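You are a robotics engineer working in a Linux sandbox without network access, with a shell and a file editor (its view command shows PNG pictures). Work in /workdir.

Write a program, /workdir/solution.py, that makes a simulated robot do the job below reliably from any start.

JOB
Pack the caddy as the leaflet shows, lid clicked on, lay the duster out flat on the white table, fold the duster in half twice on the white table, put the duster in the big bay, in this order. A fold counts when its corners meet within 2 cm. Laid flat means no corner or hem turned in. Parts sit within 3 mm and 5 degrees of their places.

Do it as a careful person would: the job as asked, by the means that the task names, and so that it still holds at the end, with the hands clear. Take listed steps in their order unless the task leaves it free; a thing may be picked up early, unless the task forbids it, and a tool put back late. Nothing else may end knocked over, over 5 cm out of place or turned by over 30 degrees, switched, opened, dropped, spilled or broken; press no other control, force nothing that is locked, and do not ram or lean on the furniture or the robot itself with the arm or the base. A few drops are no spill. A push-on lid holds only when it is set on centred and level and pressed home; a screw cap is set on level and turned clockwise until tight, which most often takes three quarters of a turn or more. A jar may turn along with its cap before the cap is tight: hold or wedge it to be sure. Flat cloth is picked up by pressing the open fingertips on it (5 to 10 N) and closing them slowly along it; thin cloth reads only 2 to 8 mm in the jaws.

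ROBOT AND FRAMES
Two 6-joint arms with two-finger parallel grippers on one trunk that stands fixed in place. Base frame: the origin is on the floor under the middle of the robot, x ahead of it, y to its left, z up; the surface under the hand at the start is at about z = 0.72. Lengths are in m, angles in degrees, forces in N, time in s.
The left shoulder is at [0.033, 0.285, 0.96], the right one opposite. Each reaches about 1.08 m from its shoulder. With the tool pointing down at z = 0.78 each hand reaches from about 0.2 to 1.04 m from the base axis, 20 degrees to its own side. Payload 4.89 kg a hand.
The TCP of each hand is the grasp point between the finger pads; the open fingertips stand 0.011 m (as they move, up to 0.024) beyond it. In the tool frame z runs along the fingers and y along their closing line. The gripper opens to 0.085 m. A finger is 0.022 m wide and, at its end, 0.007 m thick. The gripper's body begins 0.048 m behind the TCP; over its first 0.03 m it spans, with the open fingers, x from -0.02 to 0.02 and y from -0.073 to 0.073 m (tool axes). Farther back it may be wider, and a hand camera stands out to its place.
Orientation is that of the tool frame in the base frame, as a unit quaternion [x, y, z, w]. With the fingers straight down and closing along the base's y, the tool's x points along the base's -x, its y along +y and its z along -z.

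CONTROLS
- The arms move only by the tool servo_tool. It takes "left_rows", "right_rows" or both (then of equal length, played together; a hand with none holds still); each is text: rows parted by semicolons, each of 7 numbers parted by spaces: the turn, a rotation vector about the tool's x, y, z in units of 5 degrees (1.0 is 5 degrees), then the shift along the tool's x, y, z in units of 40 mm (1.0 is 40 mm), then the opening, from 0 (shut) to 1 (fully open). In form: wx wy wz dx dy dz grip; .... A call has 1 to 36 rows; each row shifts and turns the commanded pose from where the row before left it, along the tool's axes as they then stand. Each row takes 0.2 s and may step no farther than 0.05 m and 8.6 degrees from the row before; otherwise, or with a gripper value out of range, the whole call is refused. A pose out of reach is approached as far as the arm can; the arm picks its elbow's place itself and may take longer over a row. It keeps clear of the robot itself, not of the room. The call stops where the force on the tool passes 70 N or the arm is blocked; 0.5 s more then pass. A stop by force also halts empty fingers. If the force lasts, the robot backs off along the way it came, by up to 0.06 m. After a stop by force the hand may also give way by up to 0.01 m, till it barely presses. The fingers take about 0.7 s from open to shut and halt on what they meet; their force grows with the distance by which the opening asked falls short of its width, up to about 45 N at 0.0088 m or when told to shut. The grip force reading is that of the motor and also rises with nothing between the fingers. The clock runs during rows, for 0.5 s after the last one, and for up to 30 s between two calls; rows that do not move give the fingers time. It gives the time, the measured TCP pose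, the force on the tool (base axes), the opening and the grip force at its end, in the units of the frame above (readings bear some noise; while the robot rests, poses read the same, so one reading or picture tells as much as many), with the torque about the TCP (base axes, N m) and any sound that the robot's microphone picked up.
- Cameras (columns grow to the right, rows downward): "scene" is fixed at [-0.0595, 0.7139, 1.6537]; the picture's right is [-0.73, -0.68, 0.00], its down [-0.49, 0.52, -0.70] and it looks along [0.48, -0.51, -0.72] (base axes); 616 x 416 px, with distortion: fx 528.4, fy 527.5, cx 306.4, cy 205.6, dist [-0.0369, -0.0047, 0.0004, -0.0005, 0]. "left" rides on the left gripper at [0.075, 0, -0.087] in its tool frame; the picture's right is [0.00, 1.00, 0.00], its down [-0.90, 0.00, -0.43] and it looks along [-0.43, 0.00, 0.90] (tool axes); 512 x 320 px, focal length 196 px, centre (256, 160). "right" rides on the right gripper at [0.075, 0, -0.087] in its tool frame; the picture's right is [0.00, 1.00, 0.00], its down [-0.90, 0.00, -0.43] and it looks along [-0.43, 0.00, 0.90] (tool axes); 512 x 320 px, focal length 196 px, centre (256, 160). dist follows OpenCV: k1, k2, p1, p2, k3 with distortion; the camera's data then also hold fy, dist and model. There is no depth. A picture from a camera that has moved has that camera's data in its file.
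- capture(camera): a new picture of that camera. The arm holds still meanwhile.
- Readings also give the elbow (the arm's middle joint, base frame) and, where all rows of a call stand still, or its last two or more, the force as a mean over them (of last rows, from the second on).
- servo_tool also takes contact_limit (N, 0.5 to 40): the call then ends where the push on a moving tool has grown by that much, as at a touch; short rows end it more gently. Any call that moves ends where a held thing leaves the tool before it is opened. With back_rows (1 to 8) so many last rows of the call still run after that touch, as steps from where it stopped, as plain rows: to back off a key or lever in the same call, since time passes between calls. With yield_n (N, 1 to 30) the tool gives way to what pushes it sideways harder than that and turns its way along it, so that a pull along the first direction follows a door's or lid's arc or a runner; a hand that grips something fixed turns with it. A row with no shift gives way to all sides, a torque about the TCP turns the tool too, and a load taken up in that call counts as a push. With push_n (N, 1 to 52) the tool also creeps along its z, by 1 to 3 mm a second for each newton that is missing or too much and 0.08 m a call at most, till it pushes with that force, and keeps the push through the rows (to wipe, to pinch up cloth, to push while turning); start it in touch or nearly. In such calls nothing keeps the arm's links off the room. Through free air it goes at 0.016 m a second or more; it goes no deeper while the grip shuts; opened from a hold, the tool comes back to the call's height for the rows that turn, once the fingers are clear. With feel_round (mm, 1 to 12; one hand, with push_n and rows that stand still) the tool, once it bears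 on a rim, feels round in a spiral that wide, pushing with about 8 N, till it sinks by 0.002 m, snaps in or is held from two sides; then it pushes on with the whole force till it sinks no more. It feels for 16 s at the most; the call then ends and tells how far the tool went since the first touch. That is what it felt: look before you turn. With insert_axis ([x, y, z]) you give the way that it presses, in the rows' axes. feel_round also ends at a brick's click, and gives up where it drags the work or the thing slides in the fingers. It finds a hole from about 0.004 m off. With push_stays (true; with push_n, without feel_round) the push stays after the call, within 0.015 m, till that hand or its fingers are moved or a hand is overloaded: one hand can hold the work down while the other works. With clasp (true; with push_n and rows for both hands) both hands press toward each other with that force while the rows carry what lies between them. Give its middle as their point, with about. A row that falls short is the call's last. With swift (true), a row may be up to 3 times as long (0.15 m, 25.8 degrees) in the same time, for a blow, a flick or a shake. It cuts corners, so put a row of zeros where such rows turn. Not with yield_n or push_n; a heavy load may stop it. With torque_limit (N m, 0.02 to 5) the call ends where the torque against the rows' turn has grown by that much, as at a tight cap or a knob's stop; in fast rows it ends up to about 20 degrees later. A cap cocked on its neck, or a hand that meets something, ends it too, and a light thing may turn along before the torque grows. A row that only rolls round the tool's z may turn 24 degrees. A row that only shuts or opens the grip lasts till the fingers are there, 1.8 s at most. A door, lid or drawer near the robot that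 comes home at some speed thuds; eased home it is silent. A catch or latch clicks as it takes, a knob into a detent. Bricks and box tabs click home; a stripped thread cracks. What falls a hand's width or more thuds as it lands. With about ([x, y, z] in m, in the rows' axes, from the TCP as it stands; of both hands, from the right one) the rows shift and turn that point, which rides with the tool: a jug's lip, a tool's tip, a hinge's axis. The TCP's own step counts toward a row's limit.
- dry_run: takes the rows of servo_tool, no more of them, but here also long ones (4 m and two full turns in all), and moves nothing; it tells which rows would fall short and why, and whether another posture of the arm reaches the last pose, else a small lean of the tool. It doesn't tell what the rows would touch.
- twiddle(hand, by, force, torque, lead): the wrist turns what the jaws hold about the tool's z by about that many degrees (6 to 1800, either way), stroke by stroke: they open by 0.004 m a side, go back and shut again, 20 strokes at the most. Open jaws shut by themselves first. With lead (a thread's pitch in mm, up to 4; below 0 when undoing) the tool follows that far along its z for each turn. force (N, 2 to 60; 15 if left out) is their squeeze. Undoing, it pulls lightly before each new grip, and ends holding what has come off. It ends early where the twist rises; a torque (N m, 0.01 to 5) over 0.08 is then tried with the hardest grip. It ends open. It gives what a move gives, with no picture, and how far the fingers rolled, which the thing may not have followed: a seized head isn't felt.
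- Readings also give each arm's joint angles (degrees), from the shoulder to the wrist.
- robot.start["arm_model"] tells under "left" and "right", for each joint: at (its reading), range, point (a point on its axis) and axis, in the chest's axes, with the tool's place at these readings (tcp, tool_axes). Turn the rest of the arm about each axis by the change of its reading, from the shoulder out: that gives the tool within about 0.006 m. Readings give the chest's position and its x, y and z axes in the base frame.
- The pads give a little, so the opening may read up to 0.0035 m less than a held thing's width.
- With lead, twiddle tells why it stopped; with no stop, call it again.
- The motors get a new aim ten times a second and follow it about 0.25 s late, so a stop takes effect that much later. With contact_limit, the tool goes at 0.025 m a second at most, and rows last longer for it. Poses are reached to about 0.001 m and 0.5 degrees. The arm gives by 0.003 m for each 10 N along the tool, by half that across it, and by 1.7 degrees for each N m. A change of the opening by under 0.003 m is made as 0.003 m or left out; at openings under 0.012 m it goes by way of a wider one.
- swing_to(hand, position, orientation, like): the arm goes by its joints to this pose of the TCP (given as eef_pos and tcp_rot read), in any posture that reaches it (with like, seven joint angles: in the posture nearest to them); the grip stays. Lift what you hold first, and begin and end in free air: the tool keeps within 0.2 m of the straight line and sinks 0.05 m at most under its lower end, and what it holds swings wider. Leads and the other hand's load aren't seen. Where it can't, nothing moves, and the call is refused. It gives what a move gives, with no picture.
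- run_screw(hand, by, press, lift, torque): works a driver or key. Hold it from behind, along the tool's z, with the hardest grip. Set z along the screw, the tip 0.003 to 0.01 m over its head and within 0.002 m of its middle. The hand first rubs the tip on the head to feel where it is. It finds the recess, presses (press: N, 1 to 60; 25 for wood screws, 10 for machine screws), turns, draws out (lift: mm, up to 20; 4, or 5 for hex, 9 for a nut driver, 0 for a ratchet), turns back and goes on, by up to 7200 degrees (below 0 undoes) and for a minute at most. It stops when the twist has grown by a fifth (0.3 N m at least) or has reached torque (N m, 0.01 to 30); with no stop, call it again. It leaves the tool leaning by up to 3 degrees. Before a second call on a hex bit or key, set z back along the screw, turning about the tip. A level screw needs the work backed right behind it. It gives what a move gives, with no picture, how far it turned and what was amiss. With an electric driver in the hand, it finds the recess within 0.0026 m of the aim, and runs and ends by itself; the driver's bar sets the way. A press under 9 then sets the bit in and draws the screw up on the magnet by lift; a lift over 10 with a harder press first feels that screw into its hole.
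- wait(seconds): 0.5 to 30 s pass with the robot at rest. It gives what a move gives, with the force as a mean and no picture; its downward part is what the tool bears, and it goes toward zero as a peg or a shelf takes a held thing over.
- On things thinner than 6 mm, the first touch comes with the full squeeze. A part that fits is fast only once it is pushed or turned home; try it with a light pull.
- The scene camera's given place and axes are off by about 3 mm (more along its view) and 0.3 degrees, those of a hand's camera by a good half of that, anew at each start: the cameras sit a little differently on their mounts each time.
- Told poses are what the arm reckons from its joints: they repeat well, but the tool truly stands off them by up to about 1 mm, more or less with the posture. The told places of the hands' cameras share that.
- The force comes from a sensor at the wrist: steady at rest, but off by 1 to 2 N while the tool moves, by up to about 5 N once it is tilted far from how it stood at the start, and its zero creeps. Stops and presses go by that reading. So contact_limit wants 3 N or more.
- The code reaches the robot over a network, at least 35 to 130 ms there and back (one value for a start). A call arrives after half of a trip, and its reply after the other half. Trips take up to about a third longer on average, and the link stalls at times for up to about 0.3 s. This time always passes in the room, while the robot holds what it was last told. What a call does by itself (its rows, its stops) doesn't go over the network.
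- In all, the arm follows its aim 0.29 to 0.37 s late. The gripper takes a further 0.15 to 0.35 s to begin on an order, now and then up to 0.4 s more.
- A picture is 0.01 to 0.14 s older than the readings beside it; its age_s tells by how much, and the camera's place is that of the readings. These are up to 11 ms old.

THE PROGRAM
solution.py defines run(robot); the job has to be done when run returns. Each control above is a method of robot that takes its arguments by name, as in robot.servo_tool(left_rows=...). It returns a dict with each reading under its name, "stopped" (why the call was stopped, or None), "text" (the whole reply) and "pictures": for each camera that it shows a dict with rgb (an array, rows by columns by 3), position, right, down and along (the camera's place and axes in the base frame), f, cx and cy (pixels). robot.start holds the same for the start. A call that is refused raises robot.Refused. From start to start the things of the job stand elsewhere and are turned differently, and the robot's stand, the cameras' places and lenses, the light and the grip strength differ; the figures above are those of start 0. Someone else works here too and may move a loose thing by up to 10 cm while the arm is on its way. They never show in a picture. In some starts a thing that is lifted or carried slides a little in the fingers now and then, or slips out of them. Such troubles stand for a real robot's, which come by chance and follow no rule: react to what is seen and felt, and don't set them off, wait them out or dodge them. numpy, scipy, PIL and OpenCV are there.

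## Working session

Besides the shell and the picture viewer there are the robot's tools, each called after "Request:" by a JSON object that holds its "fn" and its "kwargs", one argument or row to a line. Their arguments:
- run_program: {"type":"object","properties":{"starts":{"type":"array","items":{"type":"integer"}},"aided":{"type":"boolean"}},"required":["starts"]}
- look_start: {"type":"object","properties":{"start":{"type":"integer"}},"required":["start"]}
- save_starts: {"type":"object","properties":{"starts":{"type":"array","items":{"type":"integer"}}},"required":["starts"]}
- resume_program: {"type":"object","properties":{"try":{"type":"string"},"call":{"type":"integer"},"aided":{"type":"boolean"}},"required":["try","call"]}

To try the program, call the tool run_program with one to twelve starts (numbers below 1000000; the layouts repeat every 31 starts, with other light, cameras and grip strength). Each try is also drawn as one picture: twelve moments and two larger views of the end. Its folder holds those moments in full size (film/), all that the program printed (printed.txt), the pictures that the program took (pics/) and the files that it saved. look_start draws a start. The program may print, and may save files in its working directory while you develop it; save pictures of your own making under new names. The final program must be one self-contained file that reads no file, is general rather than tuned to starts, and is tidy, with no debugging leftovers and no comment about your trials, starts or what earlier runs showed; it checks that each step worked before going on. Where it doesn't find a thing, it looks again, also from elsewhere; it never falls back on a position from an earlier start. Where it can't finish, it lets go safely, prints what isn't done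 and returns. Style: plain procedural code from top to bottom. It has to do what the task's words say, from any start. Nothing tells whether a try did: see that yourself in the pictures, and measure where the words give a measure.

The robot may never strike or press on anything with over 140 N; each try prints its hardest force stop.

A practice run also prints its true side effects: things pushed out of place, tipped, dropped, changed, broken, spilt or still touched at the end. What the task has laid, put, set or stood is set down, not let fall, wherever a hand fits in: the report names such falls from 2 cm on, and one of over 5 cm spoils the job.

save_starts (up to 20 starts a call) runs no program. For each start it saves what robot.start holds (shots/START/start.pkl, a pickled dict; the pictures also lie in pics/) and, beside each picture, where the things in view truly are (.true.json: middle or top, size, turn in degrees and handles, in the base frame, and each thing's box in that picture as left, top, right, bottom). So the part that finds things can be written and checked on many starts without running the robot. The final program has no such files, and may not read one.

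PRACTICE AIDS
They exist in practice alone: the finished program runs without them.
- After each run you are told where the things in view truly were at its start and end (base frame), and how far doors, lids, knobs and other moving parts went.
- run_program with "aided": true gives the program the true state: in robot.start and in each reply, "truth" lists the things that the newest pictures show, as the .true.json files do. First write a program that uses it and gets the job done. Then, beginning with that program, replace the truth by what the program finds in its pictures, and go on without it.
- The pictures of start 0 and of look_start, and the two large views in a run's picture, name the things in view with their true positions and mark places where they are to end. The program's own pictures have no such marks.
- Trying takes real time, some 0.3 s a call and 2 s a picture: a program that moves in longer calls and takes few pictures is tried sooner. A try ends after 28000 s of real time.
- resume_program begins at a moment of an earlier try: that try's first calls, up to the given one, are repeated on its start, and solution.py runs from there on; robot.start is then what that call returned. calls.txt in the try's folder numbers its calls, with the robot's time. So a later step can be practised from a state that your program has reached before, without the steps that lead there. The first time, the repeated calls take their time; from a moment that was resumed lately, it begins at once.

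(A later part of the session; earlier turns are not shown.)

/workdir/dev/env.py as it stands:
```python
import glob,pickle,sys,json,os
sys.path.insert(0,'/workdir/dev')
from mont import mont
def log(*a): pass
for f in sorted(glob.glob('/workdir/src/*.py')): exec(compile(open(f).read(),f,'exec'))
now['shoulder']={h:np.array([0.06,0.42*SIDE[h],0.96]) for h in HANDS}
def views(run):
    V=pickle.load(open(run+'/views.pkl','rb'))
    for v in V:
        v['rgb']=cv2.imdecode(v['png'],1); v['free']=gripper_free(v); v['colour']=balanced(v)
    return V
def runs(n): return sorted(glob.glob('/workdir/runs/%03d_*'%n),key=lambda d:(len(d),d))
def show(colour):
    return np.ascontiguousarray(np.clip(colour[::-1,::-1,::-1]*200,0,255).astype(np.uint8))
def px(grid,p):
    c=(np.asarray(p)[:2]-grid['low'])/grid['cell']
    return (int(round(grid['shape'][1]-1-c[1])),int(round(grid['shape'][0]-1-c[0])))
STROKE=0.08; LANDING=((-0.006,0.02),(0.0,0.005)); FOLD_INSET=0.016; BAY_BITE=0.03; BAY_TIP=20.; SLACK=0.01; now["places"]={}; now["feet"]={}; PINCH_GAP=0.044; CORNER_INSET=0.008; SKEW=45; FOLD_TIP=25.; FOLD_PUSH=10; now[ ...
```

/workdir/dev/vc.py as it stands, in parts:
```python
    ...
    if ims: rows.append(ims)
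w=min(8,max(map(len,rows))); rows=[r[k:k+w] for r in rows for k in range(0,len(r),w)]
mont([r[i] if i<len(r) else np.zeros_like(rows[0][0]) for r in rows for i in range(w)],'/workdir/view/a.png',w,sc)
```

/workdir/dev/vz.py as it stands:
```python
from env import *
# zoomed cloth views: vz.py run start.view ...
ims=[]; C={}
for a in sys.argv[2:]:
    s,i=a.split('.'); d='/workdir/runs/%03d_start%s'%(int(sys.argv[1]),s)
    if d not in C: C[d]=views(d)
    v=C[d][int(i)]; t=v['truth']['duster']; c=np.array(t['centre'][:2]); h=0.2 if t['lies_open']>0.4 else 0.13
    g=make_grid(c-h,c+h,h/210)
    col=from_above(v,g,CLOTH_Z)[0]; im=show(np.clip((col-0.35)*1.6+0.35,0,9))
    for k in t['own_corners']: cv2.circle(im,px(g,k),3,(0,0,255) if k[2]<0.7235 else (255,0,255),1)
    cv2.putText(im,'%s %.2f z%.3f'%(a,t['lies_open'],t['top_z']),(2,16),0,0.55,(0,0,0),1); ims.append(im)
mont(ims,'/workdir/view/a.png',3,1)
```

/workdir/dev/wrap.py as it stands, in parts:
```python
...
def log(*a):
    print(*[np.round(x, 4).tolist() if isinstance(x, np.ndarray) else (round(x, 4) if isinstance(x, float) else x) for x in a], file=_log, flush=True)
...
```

Request:
{"fn": "run_program", "kwargs": {
  "starts": [155,156,157,158,159,160,161,162,163,164,165,166],
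  "aided": true
}}

```text
start 155: the program ran to its end; ended at 682 s after 320 calls; force stops 1, the hardest at 70 N; side effects: none; picture: runs/018_start155/film.png
truly, at the start (base frame, m): little wax tin middle [0.292, 0.03, 0.736], turned 120.0 degrees; cork block middle [0.388, 0.03, 0.735], turned -6.0 degrees; dark filler stick middle [0.547, 0.043, 0.755], turned -90.0 degrees; wax brush middle [0.497, 0.043, 0.767], turned -90.0 degrees; red wax lid middle [0.557, -0.063, 0.725], turned 7.0 degrees; duster middle [0.465, -0.226, 0.744], its own corners [[0.505, -0.272, 0.721], [0.454, -0.365, 0.721], [0.537, -0.259, 0.735], [0.399, -0.083, 0.721]], 21% lying open; white table top [0.517, -0.06, 0.72], turned -90.0 degrees; big bay top [0.444, 0.21, 0.725], turned -90.0 degrees; caddy leaflet middle [0.718, 0.28, 0.853], turned -92.0 degrees; brush holder middle [0.522, 0.043, 0.73], turned -90.0 degrees; polishing caddy middle [0.408, 0.21, 0.734], turned -90.0 degrees
truly, at the end (base frame, m): little wax tin middle [0.297, 0.28, 0.742], turned 98.0 degrees; cork block middle [0.296, 0.217, 0.741], turned -90.0 degrees; dark filler stick middle [0.296, 0.167, 0.756], turned 179.0 degrees; wax brush middle [0.296, 0.126, 0.768], turned -116.0 degrees; red wax lid middle [0.297, 0.28, 0.758], turned -14.0 degrees; duster middle [0.448, 0.199, 0.73], its own corners [[0.518, 0.124, 0.727], [0.517, 0.113, 0.732], [0.515, 0.114, 0.727], [0.513, 0.115, 0.727]], 26% lying open; white table top [0.517, -0.06, 0.72], turned -90.0 degrees; big bay top [0.446, 0.209, 0.725], turned -90.0 degrees; caddy leaflet middle [0.718, 0.28, 0.853], turned -92.0 degrees; polishing caddy middle [0.41, 0.209, 0.734], turned -90.0 degrees; brush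 holder middle [0.522, 0.043, 0.73], turned -90.0 degrees; upright divider middle [0.453, -0.875, 0.768], turned -90.0 degrees

start 156: the program ran to its end; ended at 634 s after 290 calls; force stops 0; side effects: none; picture: runs/018_start156/film.png
truly, at the start (base frame, m): little wax tin middle [0.442, 0.018, 0.736], turned 42.0 degrees; cork block middle [0.64, -0.016, 0.735], turned 15.0 degrees; dark filler stick middle [0.754, 0.097, 0.755], turned -88.0 degrees; wax brush middle [0.704, 0.095, 0.767], turned -88.0 degrees; red wax lid middle [0.556, 0.032, 0.725], turned -164.0 degrees; duster middle [0.57, -0.231, 0.751], its own corners [[0.625, -0.23, 0.721], [0.617, -0.347, 0.721], [0.642, -0.243, 0.735], [0.513, -0.122, 0.721]], 17% lying open; white table top [0.667, -0.01, 0.72], turned -90.0 degrees; big bay top [0.594, 0.26, 0.725], turned -90.0 degrees; caddy leaflet middle [0.848, 0.356, 0.853], turned -86.0 degrees; polishing caddy middle [0.558, 0.26, 0.734], turned -90.0 degrees; brush holder middle [0.729, 0.096, 0.73], turned -88.0 degrees
truly, at the end (base frame, m): little wax tin middle [0.446, 0.329, 0.742], turned 24.0 degrees; cork block middle [0.446, 0.266, 0.741], turned -90.0 degrees; dark filler stick middle [0.445, 0.217, 0.756], turned 180.0 degrees; wax brush middle [0.446, 0.177, 0.768], turned -108.0 degrees; red wax lid middle [0.446, 0.329, 0.758], turned 178.0 degrees; duster middle [0.573, -0.139, 0.722], its own corners [[0.41, -0.301, 0.721], [0.443, -0.007, 0.727], [0.709, -0.008, 0.721], [0.73, -0.299, 0.721]], 95% lying open; white table top [0.667, -0.01, 0.72], turned -90.0 degrees; big bay top [0.596, 0.259, 0.725], turned -90.0 degrees; brush holder middle [0.729, 0.096, 0.73], turned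 -88.0 degrees; polishing caddy middle [0.56, 0.259, 0.734], turned -90.0 degrees; caddy leaflet middle [0.848, 0.356, 0.853], turned -86.0 degrees
<run_path>.Trouble: the duster would not lie flat

start 157: the program ran to its end; ended at 540 s after 234 calls; force stops 0; side effects: none; picture: runs/018_start157/film.png
truly, at the start (base frame, m): little wax tin middle [0.422, 0.07, 0.736], turned -107.0 degrees; cork block middle [0.63, 0.014, 0.735], turned -127.0 degrees; dark filler stick middle [0.692, 0.105, 0.755], turned -95.0 degrees; wax brush middle [0.642, 0.109, 0.767], turned -95.0 degrees; red wax lid middle [0.546, 0.09, 0.725], turned -95.0 degrees; duster middle [0.549, -0.238, 0.745], its own corners [[0.614, -0.241, 0.722], [0.565, -0.352, 0.721], [0.602, -0.243, 0.773], [0.505, -0.115, 0.721]], 21% lying open; white table top [0.667, -0.01, 0.72], turned -90.0 degrees; big bay top [0.594, 0.26, 0.725], turned -90.0 degrees; caddy leaflet middle [0.868, 0.345, 0.853], turned -87.0 degrees; polishing caddy middle [0.558, 0.26, 0.734], turned -90.0 degrees; brush holder middle [0.667, 0.107, 0.73], turned -95.0 degrees
truly, at the end (base frame, m): little wax tin middle [0.446, 0.329, 0.742], turned -128.0 degrees; cork block middle [0.445, 0.266, 0.741], turned -91.0 degrees; dark filler stick middle [0.444, 0.218, 0.756], turned 179.0 degrees; wax brush middle [0.444, 0.176, 0.768], turned -117.0 degrees; red wax lid middle [0.446, 0.329, 0.758], turned -115.0 degrees; duster middle [0.6, 0.257, 0.733], its own corners [[0.524, 0.345, 0.727], [0.502, 0.315, 0.729], [0.522, 0.311, 0.727], [0.536, 0.312, 0.727]], 26% lying open; white table top [0.667, -0.01, 0.72], turned -90.0 degrees; big bay top [0.596, 0.258, 0.725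], turned -91.0 degrees; caddy leaflet middle [0.868, 0.345, 0.853], turned -87.0 degrees; polishing caddy middle [0.56, 0.258, 0.734], turned -91.0 degrees; brush holder middle [0.667, 0.107, 0.73], turned -95.0 degrees; corner cap middle [0.438, -0.825, 0.739], turned -90.0 degrees; upright divider middle [0.603, -0.825, 0.768], turned -90.0 degrees; corner cap middle [0.438, -0.867, 0.739], turned -90.0 degrees

start 158: the program ran to its end; ended at 668 s after 300 calls; force stops 0; side effects: none; picture: runs/018_start158/film.png
truly, at the start (base frame, m): little wax tin middle [0.571, 0.244, 0.736], turned -88.0 degrees; cork block middle [0.653, 0.251, 0.735], turned 77.0 degrees; dark filler stick middle [0.884, 0.192, 0.755], turned -56.0 degrees; wax brush middle [0.843, 0.164, 0.767], turned -56.0 degrees; red wax lid middle [0.675, 0.168, 0.725], turned 48.0 degrees; duster middle [0.675, -0.049, 0.745], its own corners [[0.736, -0.051, 0.721], [0.725, -0.161, 0.721], [0.719, -0.049, 0.765], [0.594, 0.073, 0.725]], 18% lying open; white table top [0.817, 0.14, 0.72], turned -90.0 degrees; big bay top [0.744, 0.41, 0.725], turned -90.0 degrees; polishing caddy middle [0.708, 0.41, 0.734], turned -90.0 degrees
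truly, at the end (base frame, m): little wax tin middle [0.596, 0.481, 0.742], turned -106.0 degrees; cork block middle [0.595, 0.418, 0.741], turned 90.0 degrees; dark filler stick middle [0.595, 0.368, 0.756], turned 179.0 degrees; wax brush middle [0.595, 0.327, 0.768], turned -80.0 degrees; red wax lid middle [0.596, 0.481, 0.758], turned 20.0 degrees; duster middle [0.733, 0.354, 0.74], its own corners [[0.812, 0.322, 0.727], [0.802, 0.34, 0.728], [0.761, 0.205, 0.721], [0.646, 0.259, 0.721]], 35% lying open; white table top [0.817, 0.14, 0.72], turned -90.0 degrees; big bay top [0.746, 0.41, 0.725], turned -90.0 degrees; caddy leaflet middle [1.012, 0.502, 0.853], turned -86.0 degrees; polishing caddy middle [0.71, 0.41, 0.734], turned -90.0 degrees; corner cap middle [0.588, -0.675, 0.739], turned -90.0 degrees; brush holder middle [0.864, 0.178, 0.73], turned -56.0 degrees; corner cap middle [0.588, -0.717, 0.739], turned -90.0 degrees; corner cap middle [0.588, -0.759, 0.739], turned -90.0 degrees; corner cap middle [0.588, -0.801, 0.739], turned -90.0 degrees; upright divider middle [0.753, -0.675, 0.768], turned -90.0 degrees

start 159: the program ran to its end; ended at 116 s after 53 calls; force stops 0; side effects: none; picture: runs/018_start159/film.png
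truly, at the start (base frame, m): little wax tin middle [0.748, 0.176, 0.736], turned 82.0 degrees; cork block middle [0.771, 0.092, 0.735], turned -96.0 degrees; dark filler stick middle [0.882, 0.174, 0.755], turned -95.0 degrees; wax brush middle [0.832, 0.178, 0.767], turned -95.0 degrees; red wax lid middle [0.591, 0.178, 0.725], turned 36.0 degrees; duster middle [0.667, -0.084, 0.744], its own corners [[0.697, -0.107, 0.721], [0.642, -0.182, 0.724], [0.736, -0.105, 0.721], [0.676, 0.031, 0.721]], 15% lying open; white table top [0.817, 0.09, 0.72], turned -90.0 degrees; big bay top [0.744, 0.36, 0.725], turned -90.0 degrees; polishing caddy middle [0.708, 0.36, 0.734], turned -90.0 degrees
truly, at the end (base frame, m): little wax tin middle [0.616, 0.432, 0.755], turned 66.0 degrees; cork block middle [0.771, 0.092, 0.735], turned -96.0 degrees; dark filler stick middle [0.882, 0.174, 0.755], turned -95.0 degrees; wax brush middle [0.832, 0.178, 0.767], turned -95.0 degrees; red wax lid middle [0.591, 0.178, 0.725], turned 36.0 degrees; duster middle [0.667, -0.084, 0.744], its own corners [[0.697, -0.107, 0.721], [0.642, -0.182, 0.724], [0.736, -0.105, 0.721], [0.676, 0.031, 0.721]], 15% lying open; white table top [0.817, 0.09, 0.72], turned -90.0 degrees; big bay top [0.747, 0.359, 0.725], turned -90.0 degrees; polishing caddy middle [0.711, 0.359, 0.734], turned -90.0 degrees; corner cap middle [0.588, -0.725, 0.739], turned -90.0 degrees; brush holder middle [0.857, 0.176, 0.73], turned -95.0 degrees; corner cap middle [0.588, -0.767, 0.739], turned -90.0 degrees; corner cap middle [0.588, -0.809, 0.739], turned -90.0 degrees
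<run_path>.Trouble: the tin got away and is not to be seen

start 160: the program ran to its end; ended at 632 s after 292 calls; force stops 0; side effects: none; picture: runs/018_start160/film.png
truly, at the start (base frame, m): little wax tin middle [0.57, 0.104, 0.736], turned -103.0 degrees; cork block middle [0.665, 0.08, 0.735], turned 73.0 degrees; dark filler stick middle [0.783, 0.088, 0.755], turned -57.0 degrees; wax brush middle [0.741, 0.06, 0.767], turned -57.0 degrees; red wax lid middle [0.573, -0.015, 0.725], turned 78.0 degrees; duster middle [0.653, -0.205, 0.744], its own corners [[0.705, -0.224, 0.728], [0.655, -0.322, 0.721], [0.651, -0.165, 0.747], [0.668, -0.121, 0.721]], 19% lying open; white table top [0.767, -0.01, 0.72], turned -90.0 degrees; big bay top [0.694, 0.26, 0.725], turned -90.0 degrees; polishing caddy middle [0.658, 0.26, 0.734], turned -90.0 degrees; brush holder middle [0.762, 0.074, 0.73], turned -57.0 degrees
truly, at the end (base frame, m): little wax tin middle [0.545, 0.33, 0.742], turned -134.0 degrees; cork block middle [0.545, 0.267, 0.741], turned 90.0 degrees; dark filler stick middle [0.545, 0.217, 0.756], turned 180.0 degrees; wax brush middle [0.544, 0.176, 0.768], turned -79.0 degrees; red wax lid middle [0.545, 0.33, 0.758], turned 57.0 degrees; duster middle [0.644, -0.188, 0.721], its own corners [[0.492, -0.022, 0.722], [0.472, -0.34, 0.721], [0.801, -0.361, 0.721], [0.784, -0.067, 0.721]], 96% lying open; white table top [0.767, -0.01, 0.72], turned -90.0 degrees; big bay top [0.695, 0.26, 0.725], turned -90.0 degrees; brush holder middle [0.762, 0.074, 0.73], turned -57.0 degrees; polishing caddy middle [0.659, 0.26, 0.734], turned -90.0 degrees; corner cap middle [0.538, -0.825, 0.739], turned -90.0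 degrees
<run_path>.Trouble: the duster would not lie flat

start 161: the program ran to its end; ended at 678 s after 298 calls; force stops 0; side effects: none; picture: runs/018_start161/film.png
truly, at the start (base frame, m): little wax tin middle [0.734, 0.093, 0.736], turned 93.0 degrees; cork block middle [0.645, 0.155, 0.735], turned -141.0 degrees; dark filler stick middle [0.879, 0.121, 0.755], turned -80.0 degrees; wax brush middle [0.83, 0.112, 0.767], turned -80.0 degrees; red wax lid middle [0.918, 0.012, 0.725], turned 179.0 degrees; duster middle [0.748, -0.14, 0.746], its own corners [[0.792, -0.145, 0.721], [0.767, -0.24, 0.721], [0.771, -0.121, 0.777], [0.688, -0.072, 0.721]], 18% lying open; white table top [0.817, 0.04, 0.72], turned -90.0 degrees; big bay top [0.744, 0.31, 0.725], turned -90.0 degrees; polishing caddy middle [0.708, 0.31, 0.734], turned -90.0 degrees; caddy leaflet middle [0.993, 0.407, 0.853], turned -91.0 degrees; brush holder middle [0.854, 0.117, 0.73], turned -80.0 degrees
truly, at the end (base frame, m): little wax tin middle [0.594, 0.38, 0.742], turned 76.0 degrees; cork block middle [0.594, 0.317, 0.741], turned -90.0 degrees; dark filler stick middle [0.593, 0.267, 0.756], turned -180.0 degrees; wax brush middle [0.593, 0.226, 0.768], turned -100.0 degrees; red wax lid middle [0.594, 0.38, 0.758], turned 169.0 degrees; duster middle [0.752, 0.31, 0.73], its own corners [[0.685, 0.402, 0.727], [0.703, 0.348, 0.727], [0.656, 0.382, 0.729], [0.68, 0.403, 0.727]], 28% lying open; white table top [0.817, 0.04, 0.72], turned -90.0 degrees; big bay top [0.744, 0.31, 0.725], turned -90.0 degrees; caddy leaflet middle [0.993, 0.407, 0.853], turned -91.0 degrees; polishing caddy middle [0.708, 0.31, 0.734], turned -90.0 degrees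; brush holder middle [0.854, 0.117, 0.73], turned -80.0 degrees; corner cap middle [0.588, -0.775, 0.739], turned -90.0 degrees; corner cap middle [0.588, -0.817, 0.739], turned -90.0 degrees

start 162: the program ran to its end; ended at 573 s after 268 calls; force stops 0; side effects: none; picture: runs/018_start162/film.png
truly, at the start (base frame, m): little wax tin middle [0.734, 0.097, 0.736], turned 61.0 degrees; cork block middle [0.642, 0.094, 0.735], turned 65.0 degrees; dark filler stick middle [0.901, 0.135, 0.755], turned -94.0 degrees; wax brush middle [0.851, 0.138, 0.767], turned -94.0 degrees; red wax lid middle [0.865, 0.046, 0.725], turned -33.0 degrees; duster middle [0.757, -0.152, 0.744], its own corners [[0.805, -0.179, 0.721], [0.717, -0.244, 0.721], [0.774, -0.134, 0.776], [0.766, -0.041, 0.721]], 19% lying open; white table top [0.867, 0.04, 0.72], turned -90.0 degrees; big bay top [0.794, 0.31, 0.725], turned -90.0 degrees; polishing caddy middle [0.758, 0.31, 0.734], turned -90.0 degrees
truly, at the end (base frame, m): little wax tin middle [0.644, 0.379, 0.742], turned 41.0 degrees; cork block middle [0.643, 0.316, 0.741], turned 90.0 degrees; dark filler stick middle [0.643, 0.266, 0.756], turned 180.0 degrees; wax brush middle [0.643, 0.226, 0.768], turned -114.0 degrees; red wax lid middle [0.644, 0.379, 0.758], turned -52.0 degrees; duster middle [0.774, -0.085, 0.722], its own corners [[0.607, -0.252, 0.722], [0.643, 0.042, 0.721], [0.935, 0.084, 0.721], [0.939, -0.248, 0.721]], 97% lying open; white table top [0.867, 0.04, 0.72], turned -90.0 degrees; big bay top [0.794, 0.309, 0.725], turned -90.0 degrees; brush holder middle [0.876, 0.136, 0.73], turned -94.0 degrees; polishing caddy middle [0.758, 0.309, 0.734], turned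 -90.0 degrees; caddy leaflet middle [1.052, 0.405, 0.853], turned -92.0 degrees; corner cap middle [0.638, -0.775, 0.739], turned -90.0 degrees
<run_path>.Trouble: the duster would not lie flat

start 163: the program ran to its end; ended at 317 s after 155 calls; force stops 0; side effects: none; picture: runs/018_start163/film.png
truly, at the start (base frame, m): little wax tin middle [0.549, 0.104, 0.736], turned 88.0 degrees; cork block middle [0.708, 0.112, 0.735], turned 80.0 degrees; dark filler stick middle [0.766, 0.188, 0.755], turned -89.0 degrees; wax brush middle [0.716, 0.187, 0.767], turned -89.0 degrees; red wax lid middle [0.604, 0.201, 0.725], turned 96.0 degrees; duster middle [0.643, -0.107, 0.746], its own corners [[0.693, -0.136, 0.721], [0.62, -0.224, 0.721], [0.704, -0.142, 0.756], [0.601, 0.011, 0.721]], 21% lying open; white table top [0.767, 0.09, 0.72], turned -90.0 degrees; big bay top [0.694, 0.36, 0.725], turned -90.0 degrees; polishing caddy middle [0.658, 0.36, 0.734], turned -90.0 degrees; caddy leaflet middle [0.98, 0.427, 0.853], turned -90.0 degrees; brush holder middle [0.741, 0.188, 0.73], turned -89.0 degrees
truly, at the end (base frame, m): little wax tin middle [0.545, 0.43, 0.742], turned 69.0 degrees; cork block middle [0.545, 0.366, 0.741], turned 90.0 degrees; dark filler stick middle [0.545, 0.318, 0.756], turned 179.0 degrees; wax brush middle [0.545, 0.277, 0.768], turned -115.0 degrees; red wax lid middle [0.545, 0.43, 0.758], turned 56.0 degrees; duster middle [0.758, -0.12, 0.732], its own corners [[0.863, -0.18, 0.724], [0.664, -0.207, 0.721], [0.647, -0.043, 0.721], [0.764, -0.003, 0.721]], 35% lying open; white table top [0.767, 0.09, 0.72], turned -90.0 degrees; big bay top [0.696, 0.36, 0.725], turned -90.0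 degrees; polishing caddy middle [0.66, 0.36, 0.734], turned -90.0 degrees
<run_path>.Trouble: the arm did not get where it was sent

start 164: the program ran to its end; ended at 583 s after 266 calls; force stops 0; side effects: none; picture: runs/018_start164/film.png
truly, at the start (base frame, m): little wax tin middle [0.486, 0.102, 0.736], turned -165.0 degrees; cork block middle [0.57, 0.108, 0.735], turned -82.0 degrees; dark filler stick middle [0.724, 0.11, 0.755], turned -72.0 degrees; wax brush middle [0.676, 0.094, 0.767], turned -72.0 degrees; red wax lid middle [0.455, -0.005, 0.725], turned 49.0 degrees; duster middle [0.515, -0.21, 0.745], its own corners [[0.58, -0.203, 0.721], [0.567, -0.315, 0.721], [0.559, -0.193, 0.783], [0.431, -0.117, 0.721]], 23% lying open; white table top [0.667, -0.01, 0.72], turned -90.0 degrees; big bay top [0.594, 0.26, 0.725], turned -90.0 degrees; polishing caddy middle [0.558, 0.26, 0.734], turned -90.0 degrees; brush holder middle [0.7, 0.102, 0.73], turned -72.0 degrees; caddy leaflet middle [0.873, 0.328, 0.853], turned -89.0 degrees
truly, at the end (base frame, m): little wax tin middle [0.445, 0.33, 0.742], turned 177.0 degrees; cork block middle [0.444, 0.266, 0.741], turned -90.0 degrees; dark filler stick middle [0.443, 0.217, 0.756], turned 180.0 degrees; wax brush middle [0.444, 0.176, 0.768], turned -93.0 degrees; red wax lid middle [0.445, 0.33, 0.758], turned 28.0 degrees; duster middle [0.595, 0.25, 0.732], its own corners [[0.539, 0.34, 0.727], [0.529, 0.304, 0.727], [0.498, 0.319, 0.727], [0.499, 0.32, 0.727]], 27% lying open; white table top [0.667, -0.01, 0.72], turned -90.0 degrees; big bay top [0.595, 0.26, 0.725], turned -90.0 degrees; caddy leaflet middle [0.873, 0.328, 0.853], turned -89.0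 degrees; polishing caddy middle [0.559, 0.26, 0.734], turned -90.0 degrees; brush holder middle [0.7, 0.102, 0.73], turned -72.0 degrees; corner cap middle [0.438, -0.825, 0.739], turned -90.0 degrees; upright divider middle [0.603, -0.825, 0.768], turned -90.0 degrees; corner cap middle [0.438, -0.867, 0.739], turned -90.0 degrees

start 165: the program ran to its end; ended at 58 s after 36 calls; force stops 0; side effects: wk tin is still touched; picture: runs/018_start165/film.png
truly, at the start (base frame, m): little wax tin middle [0.538, 0.064, 0.736], turned -59.0 degrees; cork block middle [0.798, -0.035, 0.735], turned 148.0 degrees; dark filler stick middle [0.744, 0.09, 0.755], turned -89.0 degrees; wax brush middle [0.694, 0.089, 0.767], turned -89.0 degrees; red wax lid middle [0.415, 0.019, 0.725], turned -107.0 degrees; duster middle [0.569, -0.205, 0.748], its own corners [[0.621, -0.214, 0.724], [0.573, -0.305, 0.721], [0.566, -0.164, 0.794], [0.607, -0.137, 0.721]], 18% lying open; white table top [0.667, -0.01, 0.72], turned -90.0 degrees; big bay top [0.594, 0.26, 0.725], turned -90.0 degrees; caddy leaflet middle [0.875, 0.353, 0.853], turned -90.0 degrees; polishing caddy middle [0.558, 0.26, 0.734], turned -90.0 degrees; brush holder middle [0.719, 0.09, 0.73], turned -89.0 degrees
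truly, at the end (base frame, m): little wax tin middle [0.428, 0.325, 0.88], turned -67.0 degrees; cork block middle [0.798, -0.035, 0.735], turned 148.0 degrees; dark filler stick middle [0.744, 0.09, 0.755], turned -89.0 degrees; wax brush middle [0.694, 0.089, 0.767], turned -89.0 degrees; red wax lid middle [0.415, 0.019, 0.725], turned -107.0 degrees; duster middle [0.569, -0.205, 0.748], its own corners [[0.621, -0.214, 0.724], [0.573, -0.305, 0.721], [0.566, -0.164, 0.794], [0.607, -0.137, 0.721]], 18% lying open; white table top [0.667, -0.01, 0.72], turned -90.0 degrees; big bay top [0.594, 0.26, 0.725], turned -90.0 degrees; polishing caddy middle [0.558, 0.26, 0.734], turned -90.0 degrees; brush holder middle [0.719, 0.09, 0.73], turned -89.0 degrees; corner cap middle [0.438, -0.825, 0.739], turned -90.0 degrees; upright divider middle [0.603, -0.825, 0.768], turned -90.0 degrees; corner cap middle [0.438, -0.867, 0.739], turned -90.0 degrees
<run_path>.Trouble: the caddy does not show clearly

start 166: the program ran to its end; ended at 628 s after 288 calls; force stops 0; side effects: none; picture: runs/018_start166/film.png
truly, at the start (base frame, m): little wax tin middle [0.617, 0.007, 0.736], turned 13.0 degrees; cork block middle [0.817, 0.01, 0.735], turned 74.0 degrees; dark filler stick middle [0.729, 0.114, 0.755], turned -82.0 degrees; wax brush middle [0.68, 0.106, 0.767], turned -82.0 degrees; red wax lid middle [0.447, 0.075, 0.725], turned 95.0 degrees; duster middle [0.593, -0.191, 0.746], its own corners [[0.633, -0.205, 0.721], [0.607, -0.292, 0.721], [0.599, -0.163, 0.771], [0.558, -0.098, 0.721]], 19% lying open; white table top [0.667, -0.01, 0.72], turned -90.0 degrees; big bay top [0.594, 0.26, 0.725], turned -90.0 degrees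; polishing caddy middle [0.558, 0.26, 0.734], turned -90.0 degrees; brush holder middle [0.704, 0.11, 0.73], turned -82.0 degrees; caddy leaflet middle [0.869, 0.326, 0.853], turned -90.0 degrees
truly, at the end (base frame, m): little wax tin middle [0.444, 0.33, 0.742], turned -5.0 degrees; cork block middle [0.443, 0.266, 0.741], turned 89.0 degrees; dark filler stick middle [0.442, 0.218, 0.756], turned 179.0 degrees; wax brush middle [0.442, 0.176, 0.768], turned -102.0 degrees; red wax lid middle [0.444, 0.33, 0.758], turned 75.0 degrees; duster middle [0.575, -0.135, 0.722], its own corners [[0.45, -0.002, 0.721], [0.712, 0.008, 0.73], [0.736, -0.299, 0.721], [0.413, -0.275, 0.721]], 93% lying open; white table top [0.667, -0.01, 0.72], turned -90.0 degrees; big bay top [0.594, 0.259, 0.725], turned -90.0 degrees; polishing caddy middle [0.558, 0.259, 0.734], turned -90.0 degrees; brush holder middle [0.704, 0.11, 0.73], turned -82.0 degrees
<run_path>.Trouble: the duster would not lie flat
```

```bash
cd /workdir; cat > dev/sm <<'E'
#!/bin/bash
# sm run [starts] : short summary of the cloth part
r=$1; shift
for d in runs/${r}_start*; do s=${d##*start}; if [ $# -gt 0 ] && [[ " $* " != *" $s "* ]]; then continue; fi
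python3 - $d <<'P'
import sys,re
d=sys.argv[1]; L=open(d+'/log.txt').read().split('\n'); o=[]; fold=False
for l in L:
    w=l.split()
    if not w: continue
    if w[0]=='PARAMS': o.append(' '.join(w[1:])+' |')
    elif w[0]=='SHEET':
        a=[eval(x) for x in re.findall(r'\[[^\]]*\]',l)]; ar=float(w[2])
        o.append('%s:%d'%(w[1][0],ar*100)+('(s%d c%d h%d)'%(max(abs(x-.33) for x in a[0])*1000,max(a[1])*1000,max(a[2])*1000) if ar>.9 else ''))
    elif w[0]=='TROUBLE': o.append('!'+' '.join(w[2:5]))
    elif w[0]=='MEET':
        fold=True; a=eval(re.search(r'\[[^\]]*\]',l).group()); o.append('\n    %s %s'%(w[1],a[:2] if w[1]=='fold1' else a[-1] if w[1]!='flat' else w[-2]))
    elif w[0]=='PINCH' and (fold or float(w[-1])<0.0013): o.append('%s%.1f'%(w[1][0],float(w[-1])*1000))
print(d.split('start')[1],' '.join(o).replace('\n    ',' || '))
P
done
E
chmod +x dev/sm; dev/sm 018; python3 dev/vc.py 18 0.3 155 156 157 160 162 166; sed -i 's/w=min(8,/w=min(int(3.3\/sc),/' dev/vc.py; python3 dev/vc.py 18 0.29 155 156 157 160 162 166 164 161
```

```text
155 push 4 low 0 gap2 0.04 | N:19 l:33 l:54 l:88 l:93(s26 c8 h6) r0.0 l:92(s24 c22 h2) l:93(s21 c15 h3) i:99(s2 c6 h1)  || flat 1.0 l2.0 r2.0  || fold1 [1, 7] l3.2 r2.5  || fold2 17 l2.7  || bay 12
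156 push 4 low 0 gap2 0.056 | N:16 d:34 l:46 r0.7 l:47 l:74 l:77 l:77 l:83 l1.0 l:95(s17 c20 h2) i:98(s5 c29 h2) l:94(s33 c35 h3)
157 push 8 low 1 gap2 0.056 | N:20 l:32 l:45 l:91(s43 c12 h3) l:95(s9 c20 h2) i:97(s5 c3 h2)  || flat 0.97 l2.0 r2.0  || fold1 [10, 13] l3.1 r2.8  || fold2 35 l3.1  || bay 37
158 push 8 low 0 gap2 0.04 | N:15 l:32 l:37 l0.0 l:92(s30 c15 h15) l:93(s32 c20 h2) l:93(s23 c16 h10) i:96(s11 c16 h2) r1.2 r1.2 l:94(s20 c21 h2) i:97(s7 c15 h1)  || flat 0.98 l2.0 r2.0  || fold1 [6, 26] l2.0 r2.0  || fold2 175 l2.0  || bay 178
159 push 8 low 1 gap2 0.056 |
160 push 8 low 0 gap2 0.056 | N:17 l:39 l0.0 l0.0 l:39 l0.8 l:52 l:97(s8 c21 h2) i:98(s3 c20 h2) l:96(s10 c27 h1) i:97(s5 c24 h2) l0.0 l:95(s12 c25 h8) i:96(s16 c26 h7) l:96(s8 c21 h2)
161 push 8 low 1 gap2 0.056 | N:18 d:37 l:28 l:57 r0.0 l:59 l:55 l:56 l:95(s15 c30 h12) i:98(s5 c13 h2)  || flat 0.97 l2.0 r2.0  || fold1 [10, 19] l7.5 l3.2 r2.9  || fold2 44 l4.4  || bay 60
162 push 8 low 0 gap2 0.056 | N:18 l:46 l:84 l:98(s4 c33 h4) i:99(s4 c30 h2) l:97(s11 c30 h1) i:100(s5 c30 h1) l:101(s5 c25 h2) i:100(s7 c23 h3) l:98(s11 c54 h22) l:98(s7 c28 h2)
163 push 4 low 0 gap2 0.056 | N:19 l:26 l:46 r0.0 r0.0 r0.0 !pinch did not
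164 push 4 low 1 gap2 0.056 | N:21 d:39 l:43 r0.0 l:42 l:44 l:66 l:96(s11 c16 h2) i:96(s11 c5 h4)  || flat 0.97 l1.9 r2.4  || fold1 [5, 18] l2.9 r2.4  || fold2 55 l11.2  || bay 46
165 push 4 low 0 gap2 0.056 |
166 push 4 low 0 gap2 0.04 | N:18 d:35 l:65 l:97(s6 c21 h6) i:96(s8 c23 h7) r0.0 l:89 l:95(s5 c32 h12) i:97(s5 c22 h10) l:90(s44 c18 h12) l:95(s4 c34 h17) l:92(s42 c25 h13)
```

View /workdir/view/a.png

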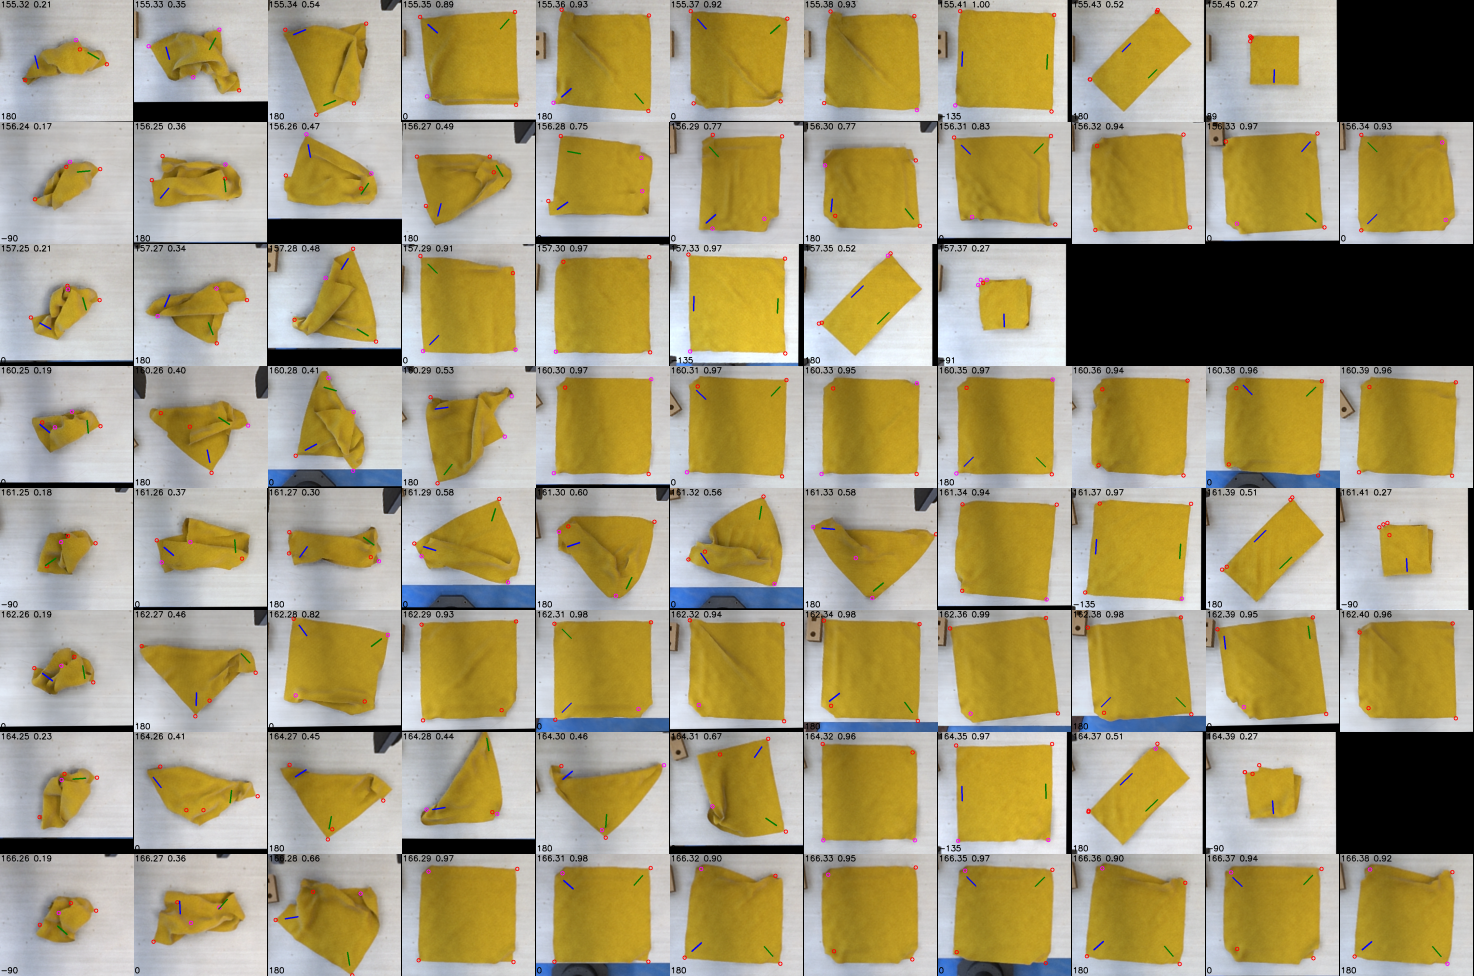

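```bash
cd /workdir && python3 dev/vz.py 18 157.35 161.39 164.37 157.37 161.41 164.39; for s in 157 164 155; do grep -A40 "^MEET fold1" runs/018_start$s/log.txt | grep -v -E "dry|overhead|capture|SHEET" | sed -E 's/<fold_in_half//; s/<take_grips<carry_out//; s/ F\[[^]]*\]//g' | awk '/^   K/{printf "%s",$0; next}{printf "\n%s",$0}' | cut -c1-250 | sed -n '2,19p' | grep -v -E "^#[0-9]+ [0-9.]+ (pinch<take_grips  |set_jaws|take_grips)" ; done
```

```text
MEET fold1 [10, 13, 325, 334, 337, 346] 0.52 0.729
LAY 35 [180.0] cost 3.8825 way [-1.0, 0.0] spin 45.7436 [0.6299, -0.0901, 0.7489, -135.7436, -9.9062, -9.6523] [0.5315, -0.186, 0.7489, 44.2564, 9.9062, 9.6523]
#207 473.3 pinch {'push_n': 10}  L10[0.6297 -0.0922 0.7467|-136.0 -9.5 -9.9] w0.0031   K [[756, -174, 723], [746, -162, 726], [558, 34, 721], [551, 26, 721]]
#208 474.4 pinch   L2[0.6284 -0.0914 0.7474|-136.0 -10.2 -9.6] w0.0031   K [[757, -172, 723], [746, -159, 726], [558, 35, 721], [551, 26, 721]]
PINCH left 0.056 10 0.0031
#210 484.5 pinch {'push_n': 10}  R10[0.5335 -0.1850 0.7481|44.7 9.9 9.9] w0.0036   K [[745, -187, 723], [735, -172, 727], [542, 21, 721], [536, 14, 721]]
#211 485.6 pinch   R2[0.5330 -0.1853 0.7501|44.5 9.8 9.8] w0.0028   K [[745, -187, 723], [735, -172, 726], [542, 21, 721], [535, 14, 721]]
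PINCH right 0.056 10 0.0028
#212 488.7 carry_out   L12[0.7168 -0.0643 0.9185|-89.8 0.3 -14.1] w0.0031 R12[0.7168 -0.1998 0.9184|89.8 0.3 14.0] w0.0028   K [[728, -53, 743], [729, -41, 762], [713, -59, 745], [716, -68, 741]]
#213 490.3 carry_out   L4[0.7163 -0.0645 0.9174|-89.9 0.0 -13.6] w0.0031 R4[0.7161 -0.2003 0.9181|90.3 -0.3 13.6] w0.0028   K [[727, -54, 741], [728, -42, 761], [714, -61, 744], [715, -69, 740]]
#214 493.2 carry_out   L11[0.5123 -0.0656 0.7626|-90.2 24.9 -14.0] w0.0031 R11[0.5118 -0.1997 0.7629|89.7 25.1 13.7] w0.0028   K [[670, -49, 722], [654, -41, 725], [656, -57, 721], [667, -71, 722]]
#215 494.9 carry_out   L5[0.4999 -0.0650 0.7542|-90.3 25.0 -13.8] w0.0031 R5[0.5008 -0.1996 0.7541|90.2 25.0 13.9] w0.0031   K [[662, -50, 724], [643, -41, 725], [651, -57, 721], [662, -71, 724]]
#217 498.2 slip_off   L6[0.4746 -0.0648 0.8239|-89.7 25.2 -13.6] w0.0199 R6[0.4756 -0.1998 0.8241|90.2 25.0 14.0] w0.0199   K [[662, -49, 724], [644, -40, 725], [651, -57, 721], [662, -70, 724]]
MEET fold2 [14, 17, 19, 20, 21, 35] 0.27 0.743
MEET fold1 [5, 18, 315, 318, 331, 334] 0.51 0.738
LAY 37 [180.0] cost 3.9014 way [-1.0, 0.0] spin 45.7792 [0.6351, -0.1052, 0.749, -135.7792, -10.0889, -9.8181] [0.5378, -0.1999, 0.749, 44.2208, 10.0889, 9.8181]
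#239 517.5 pinch {'push_n': 10}  L10[0.6359 -0.1071 0.7476|-135.7 -9.6 -10.2] w0.0079   K [[558, 19, 721], [562, 18, 723], [752, -183, 721], [737, -185, 721]]
#240 518.6 pinch   L2[0.6345 -0.1060 0.7484|-135.7 -10.1 -9.9] w0.0029   K [[558, 19, 721], [562, 17, 722], [751, -169, 721], [736, -171, 721]]
PINCH left 0.056 10 0.0029
#242 528.8 pinch {'push_n': 10}  R10[0.5398 -0.1992 0.7470|44.3 10.1 9.8] w0.0029   K [[526, 4, 721], [530, 1, 723], [739, -186, 721], [732, -180, 721]]
#243 529.9 pinch   R2[0.5388 -0.1987 0.7492|44.1 9.9 9.7] w0.0024   K [[525, 4, 721], [530, 0, 723], [740, -186, 721], [733, -180, 721]]
PINCH right 0.056 10 0.0024
#244 533.1 carry_out   L12[0.7209 -0.0792 0.9174|-90.1 -0.0 -14.5] w0.0029 R12[0.7216 -0.2139 0.9179|90.2 0.1 14.3] w0.0024   K [[715, -106, 734], [695, -79, 754], [727, -59, 757], [711, -57, 762]]
#245 534.6 carry_out   L4[0.7210 -0.0796 0.9174|-90.2 -0.1 -13.7] w0.0029 R4[0.7203 -0.2135 0.9182|90.0 -0.2 13.8] w0.0024   K [[712, -106, 733], [694, -79, 754], [727, -59, 757], [713, -56, 762]]
#246 537.5 carry_out   L11[0.5165 -0.0804 0.7634|-89.6 25.4 -13.8] w0.0029 R11[0.5163 -0.2114 0.7630|89.9 25.0 14.5] w0.0024   K [[675, -100, 721], [645, -76, 721], [660, -50, 722], [658, -50, 721]]
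#247 539.2 carry_out   L5[0.5043 -0.0794 0.7546|-90.0 24.8 -14.5] w0.0029 R5[0.5052 -0.2134 0.7538|90.0 25.1 13.8] w0.0024   K [[672, -99, 721], [643, -76, 721], [648, -49, 722], [648, -50, 721]]
#249 542.4 slip_off   L6[0.4793 -0.0802 0.8241|-90.0 24.8 -14.5] w0.0196 R6[0.4795 -0.2140 0.8238|89.9 24.9 13.7] w0.0204   K [[673, -99, 721], [643, -76, 721], [649, -49, 722], [649, -50, 721]]
MEET fold2 [1, 27, 28, 38, 55, 55] 0.27 0.75
MEET fold1 [1, 7, 328, 328, 334, 334] 0.52 0.73
LAY 43 [180.0] cost 3.7778 way [-1.0, 0.0] spin 45.0863 [0.5324, -0.1542, 0.7515, -135.0863, -9.7354, -9.7061] [0.4339, -0.2524, 0.7515, 44.9137, 9.7354, 9.7061]
#292 619.5 pinch {'push_n': 10}  L10[0.5318 -0.1557 0.7478|-135.1 -9.8 -10.3] w0.0032   K [[447, -36, 721], [647, -238, 722], [654, -241, 721], [446, -37, 721]] stops so far: 2, the hardest at 70 N
#293 620.6 pinch   L2[0.5307 -0.1558 0.7483|-135.1 -9.8 -10.3] w0.0032   K [[447, -37, 721], [647, -238, 722], [654, -241, 721], [447, -37, 721]] stops so far: 2, the hardest at 70 N
PINCH left 0.04 10 0.0032
#295 626.6 pinch {'push_n': 10}  R10[0.4349 -0.2518 0.7471|44.6 9.6 9.2] w0.0025   K [[439, -43, 721], [641, -245, 722], [648, -249, 721], [438, -43, 721]] stops so far: 2, the hardest at 70 N
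#296 627.8 pinch   R2[0.4351 -0.2514 0.7510|44.6 9.6 9.4] w0.0025   K [[439, -43, 721], [641, -245, 722], [648, -249, 721], [438, -43, 721]] stops so far: 2, the hardest at 70 N
PINCH right 0.04 10 0.0025
#297 630.9 carry_out   L12[0.6265 -0.1300 0.9257|-89.9 0.0 -13.3] w0.0032 R12[0.6253 -0.2651 0.9271|90.0 0.3 13.8] w0.0025   K [[619, -125, 753], [635, -120, 752], [634, -119, 746], [619, -124, 749]] stops so far: 2, the hardest at 70 N
#298 632.4 carry_out   L4[0.6257 -0.1307 0.9256|-90.0 -0.1 -14.0] w0.0032 R4[0.6257 -0.2658 0.9259|89.9 -0.1 13.9] w0.0025   K [[616, -125, 753], [635, -119, 753], [634, -119, 746], [616, -123, 749]] stops so far: 2, the hardest at 70 N
#299 635.4 carry_out   L11[0.4123 -0.1295 0.7632|-89.9 25.0 -13.3] w0.0032 R11[0.4125 -0.2625 0.7611|90.3 24.8 3.8] w0.0025   K [[553, -114, 721], [570, -117, 722], [573, -115, 721], [568, -119, 721]] stops so far: 2, the hardest at 70 N
#300 637.1 carry_out   L5[0.4015 -0.1302 0.7542|-89.8 25.2 -13.6] w0.0032 R5[0.4007 -0.2599 0.7544|90.0 25.4 -1.4] w0.0025   K [[548, -116, 721], [561, -119, 723], [565, -116, 721], [561, -121, 721]] stops so far: 2, the hardest at 70 N
#302 639.8 slip_off   L6[0.3820 -0.1300 0.7853|-89.8 25.2 -13.6] w0.0205 R6[0.3829 -0.2596 0.7754|90.0 25.4 -1.4] w0.0195   K [[548, -116, 721], [561, -119, 723], [565, -116, 721], [561, -121, 721]] right hand out of reach, approached as far as the a
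MEET fold2 [3, 5, 6, 13, 14, 17] 0.27 0.737
```

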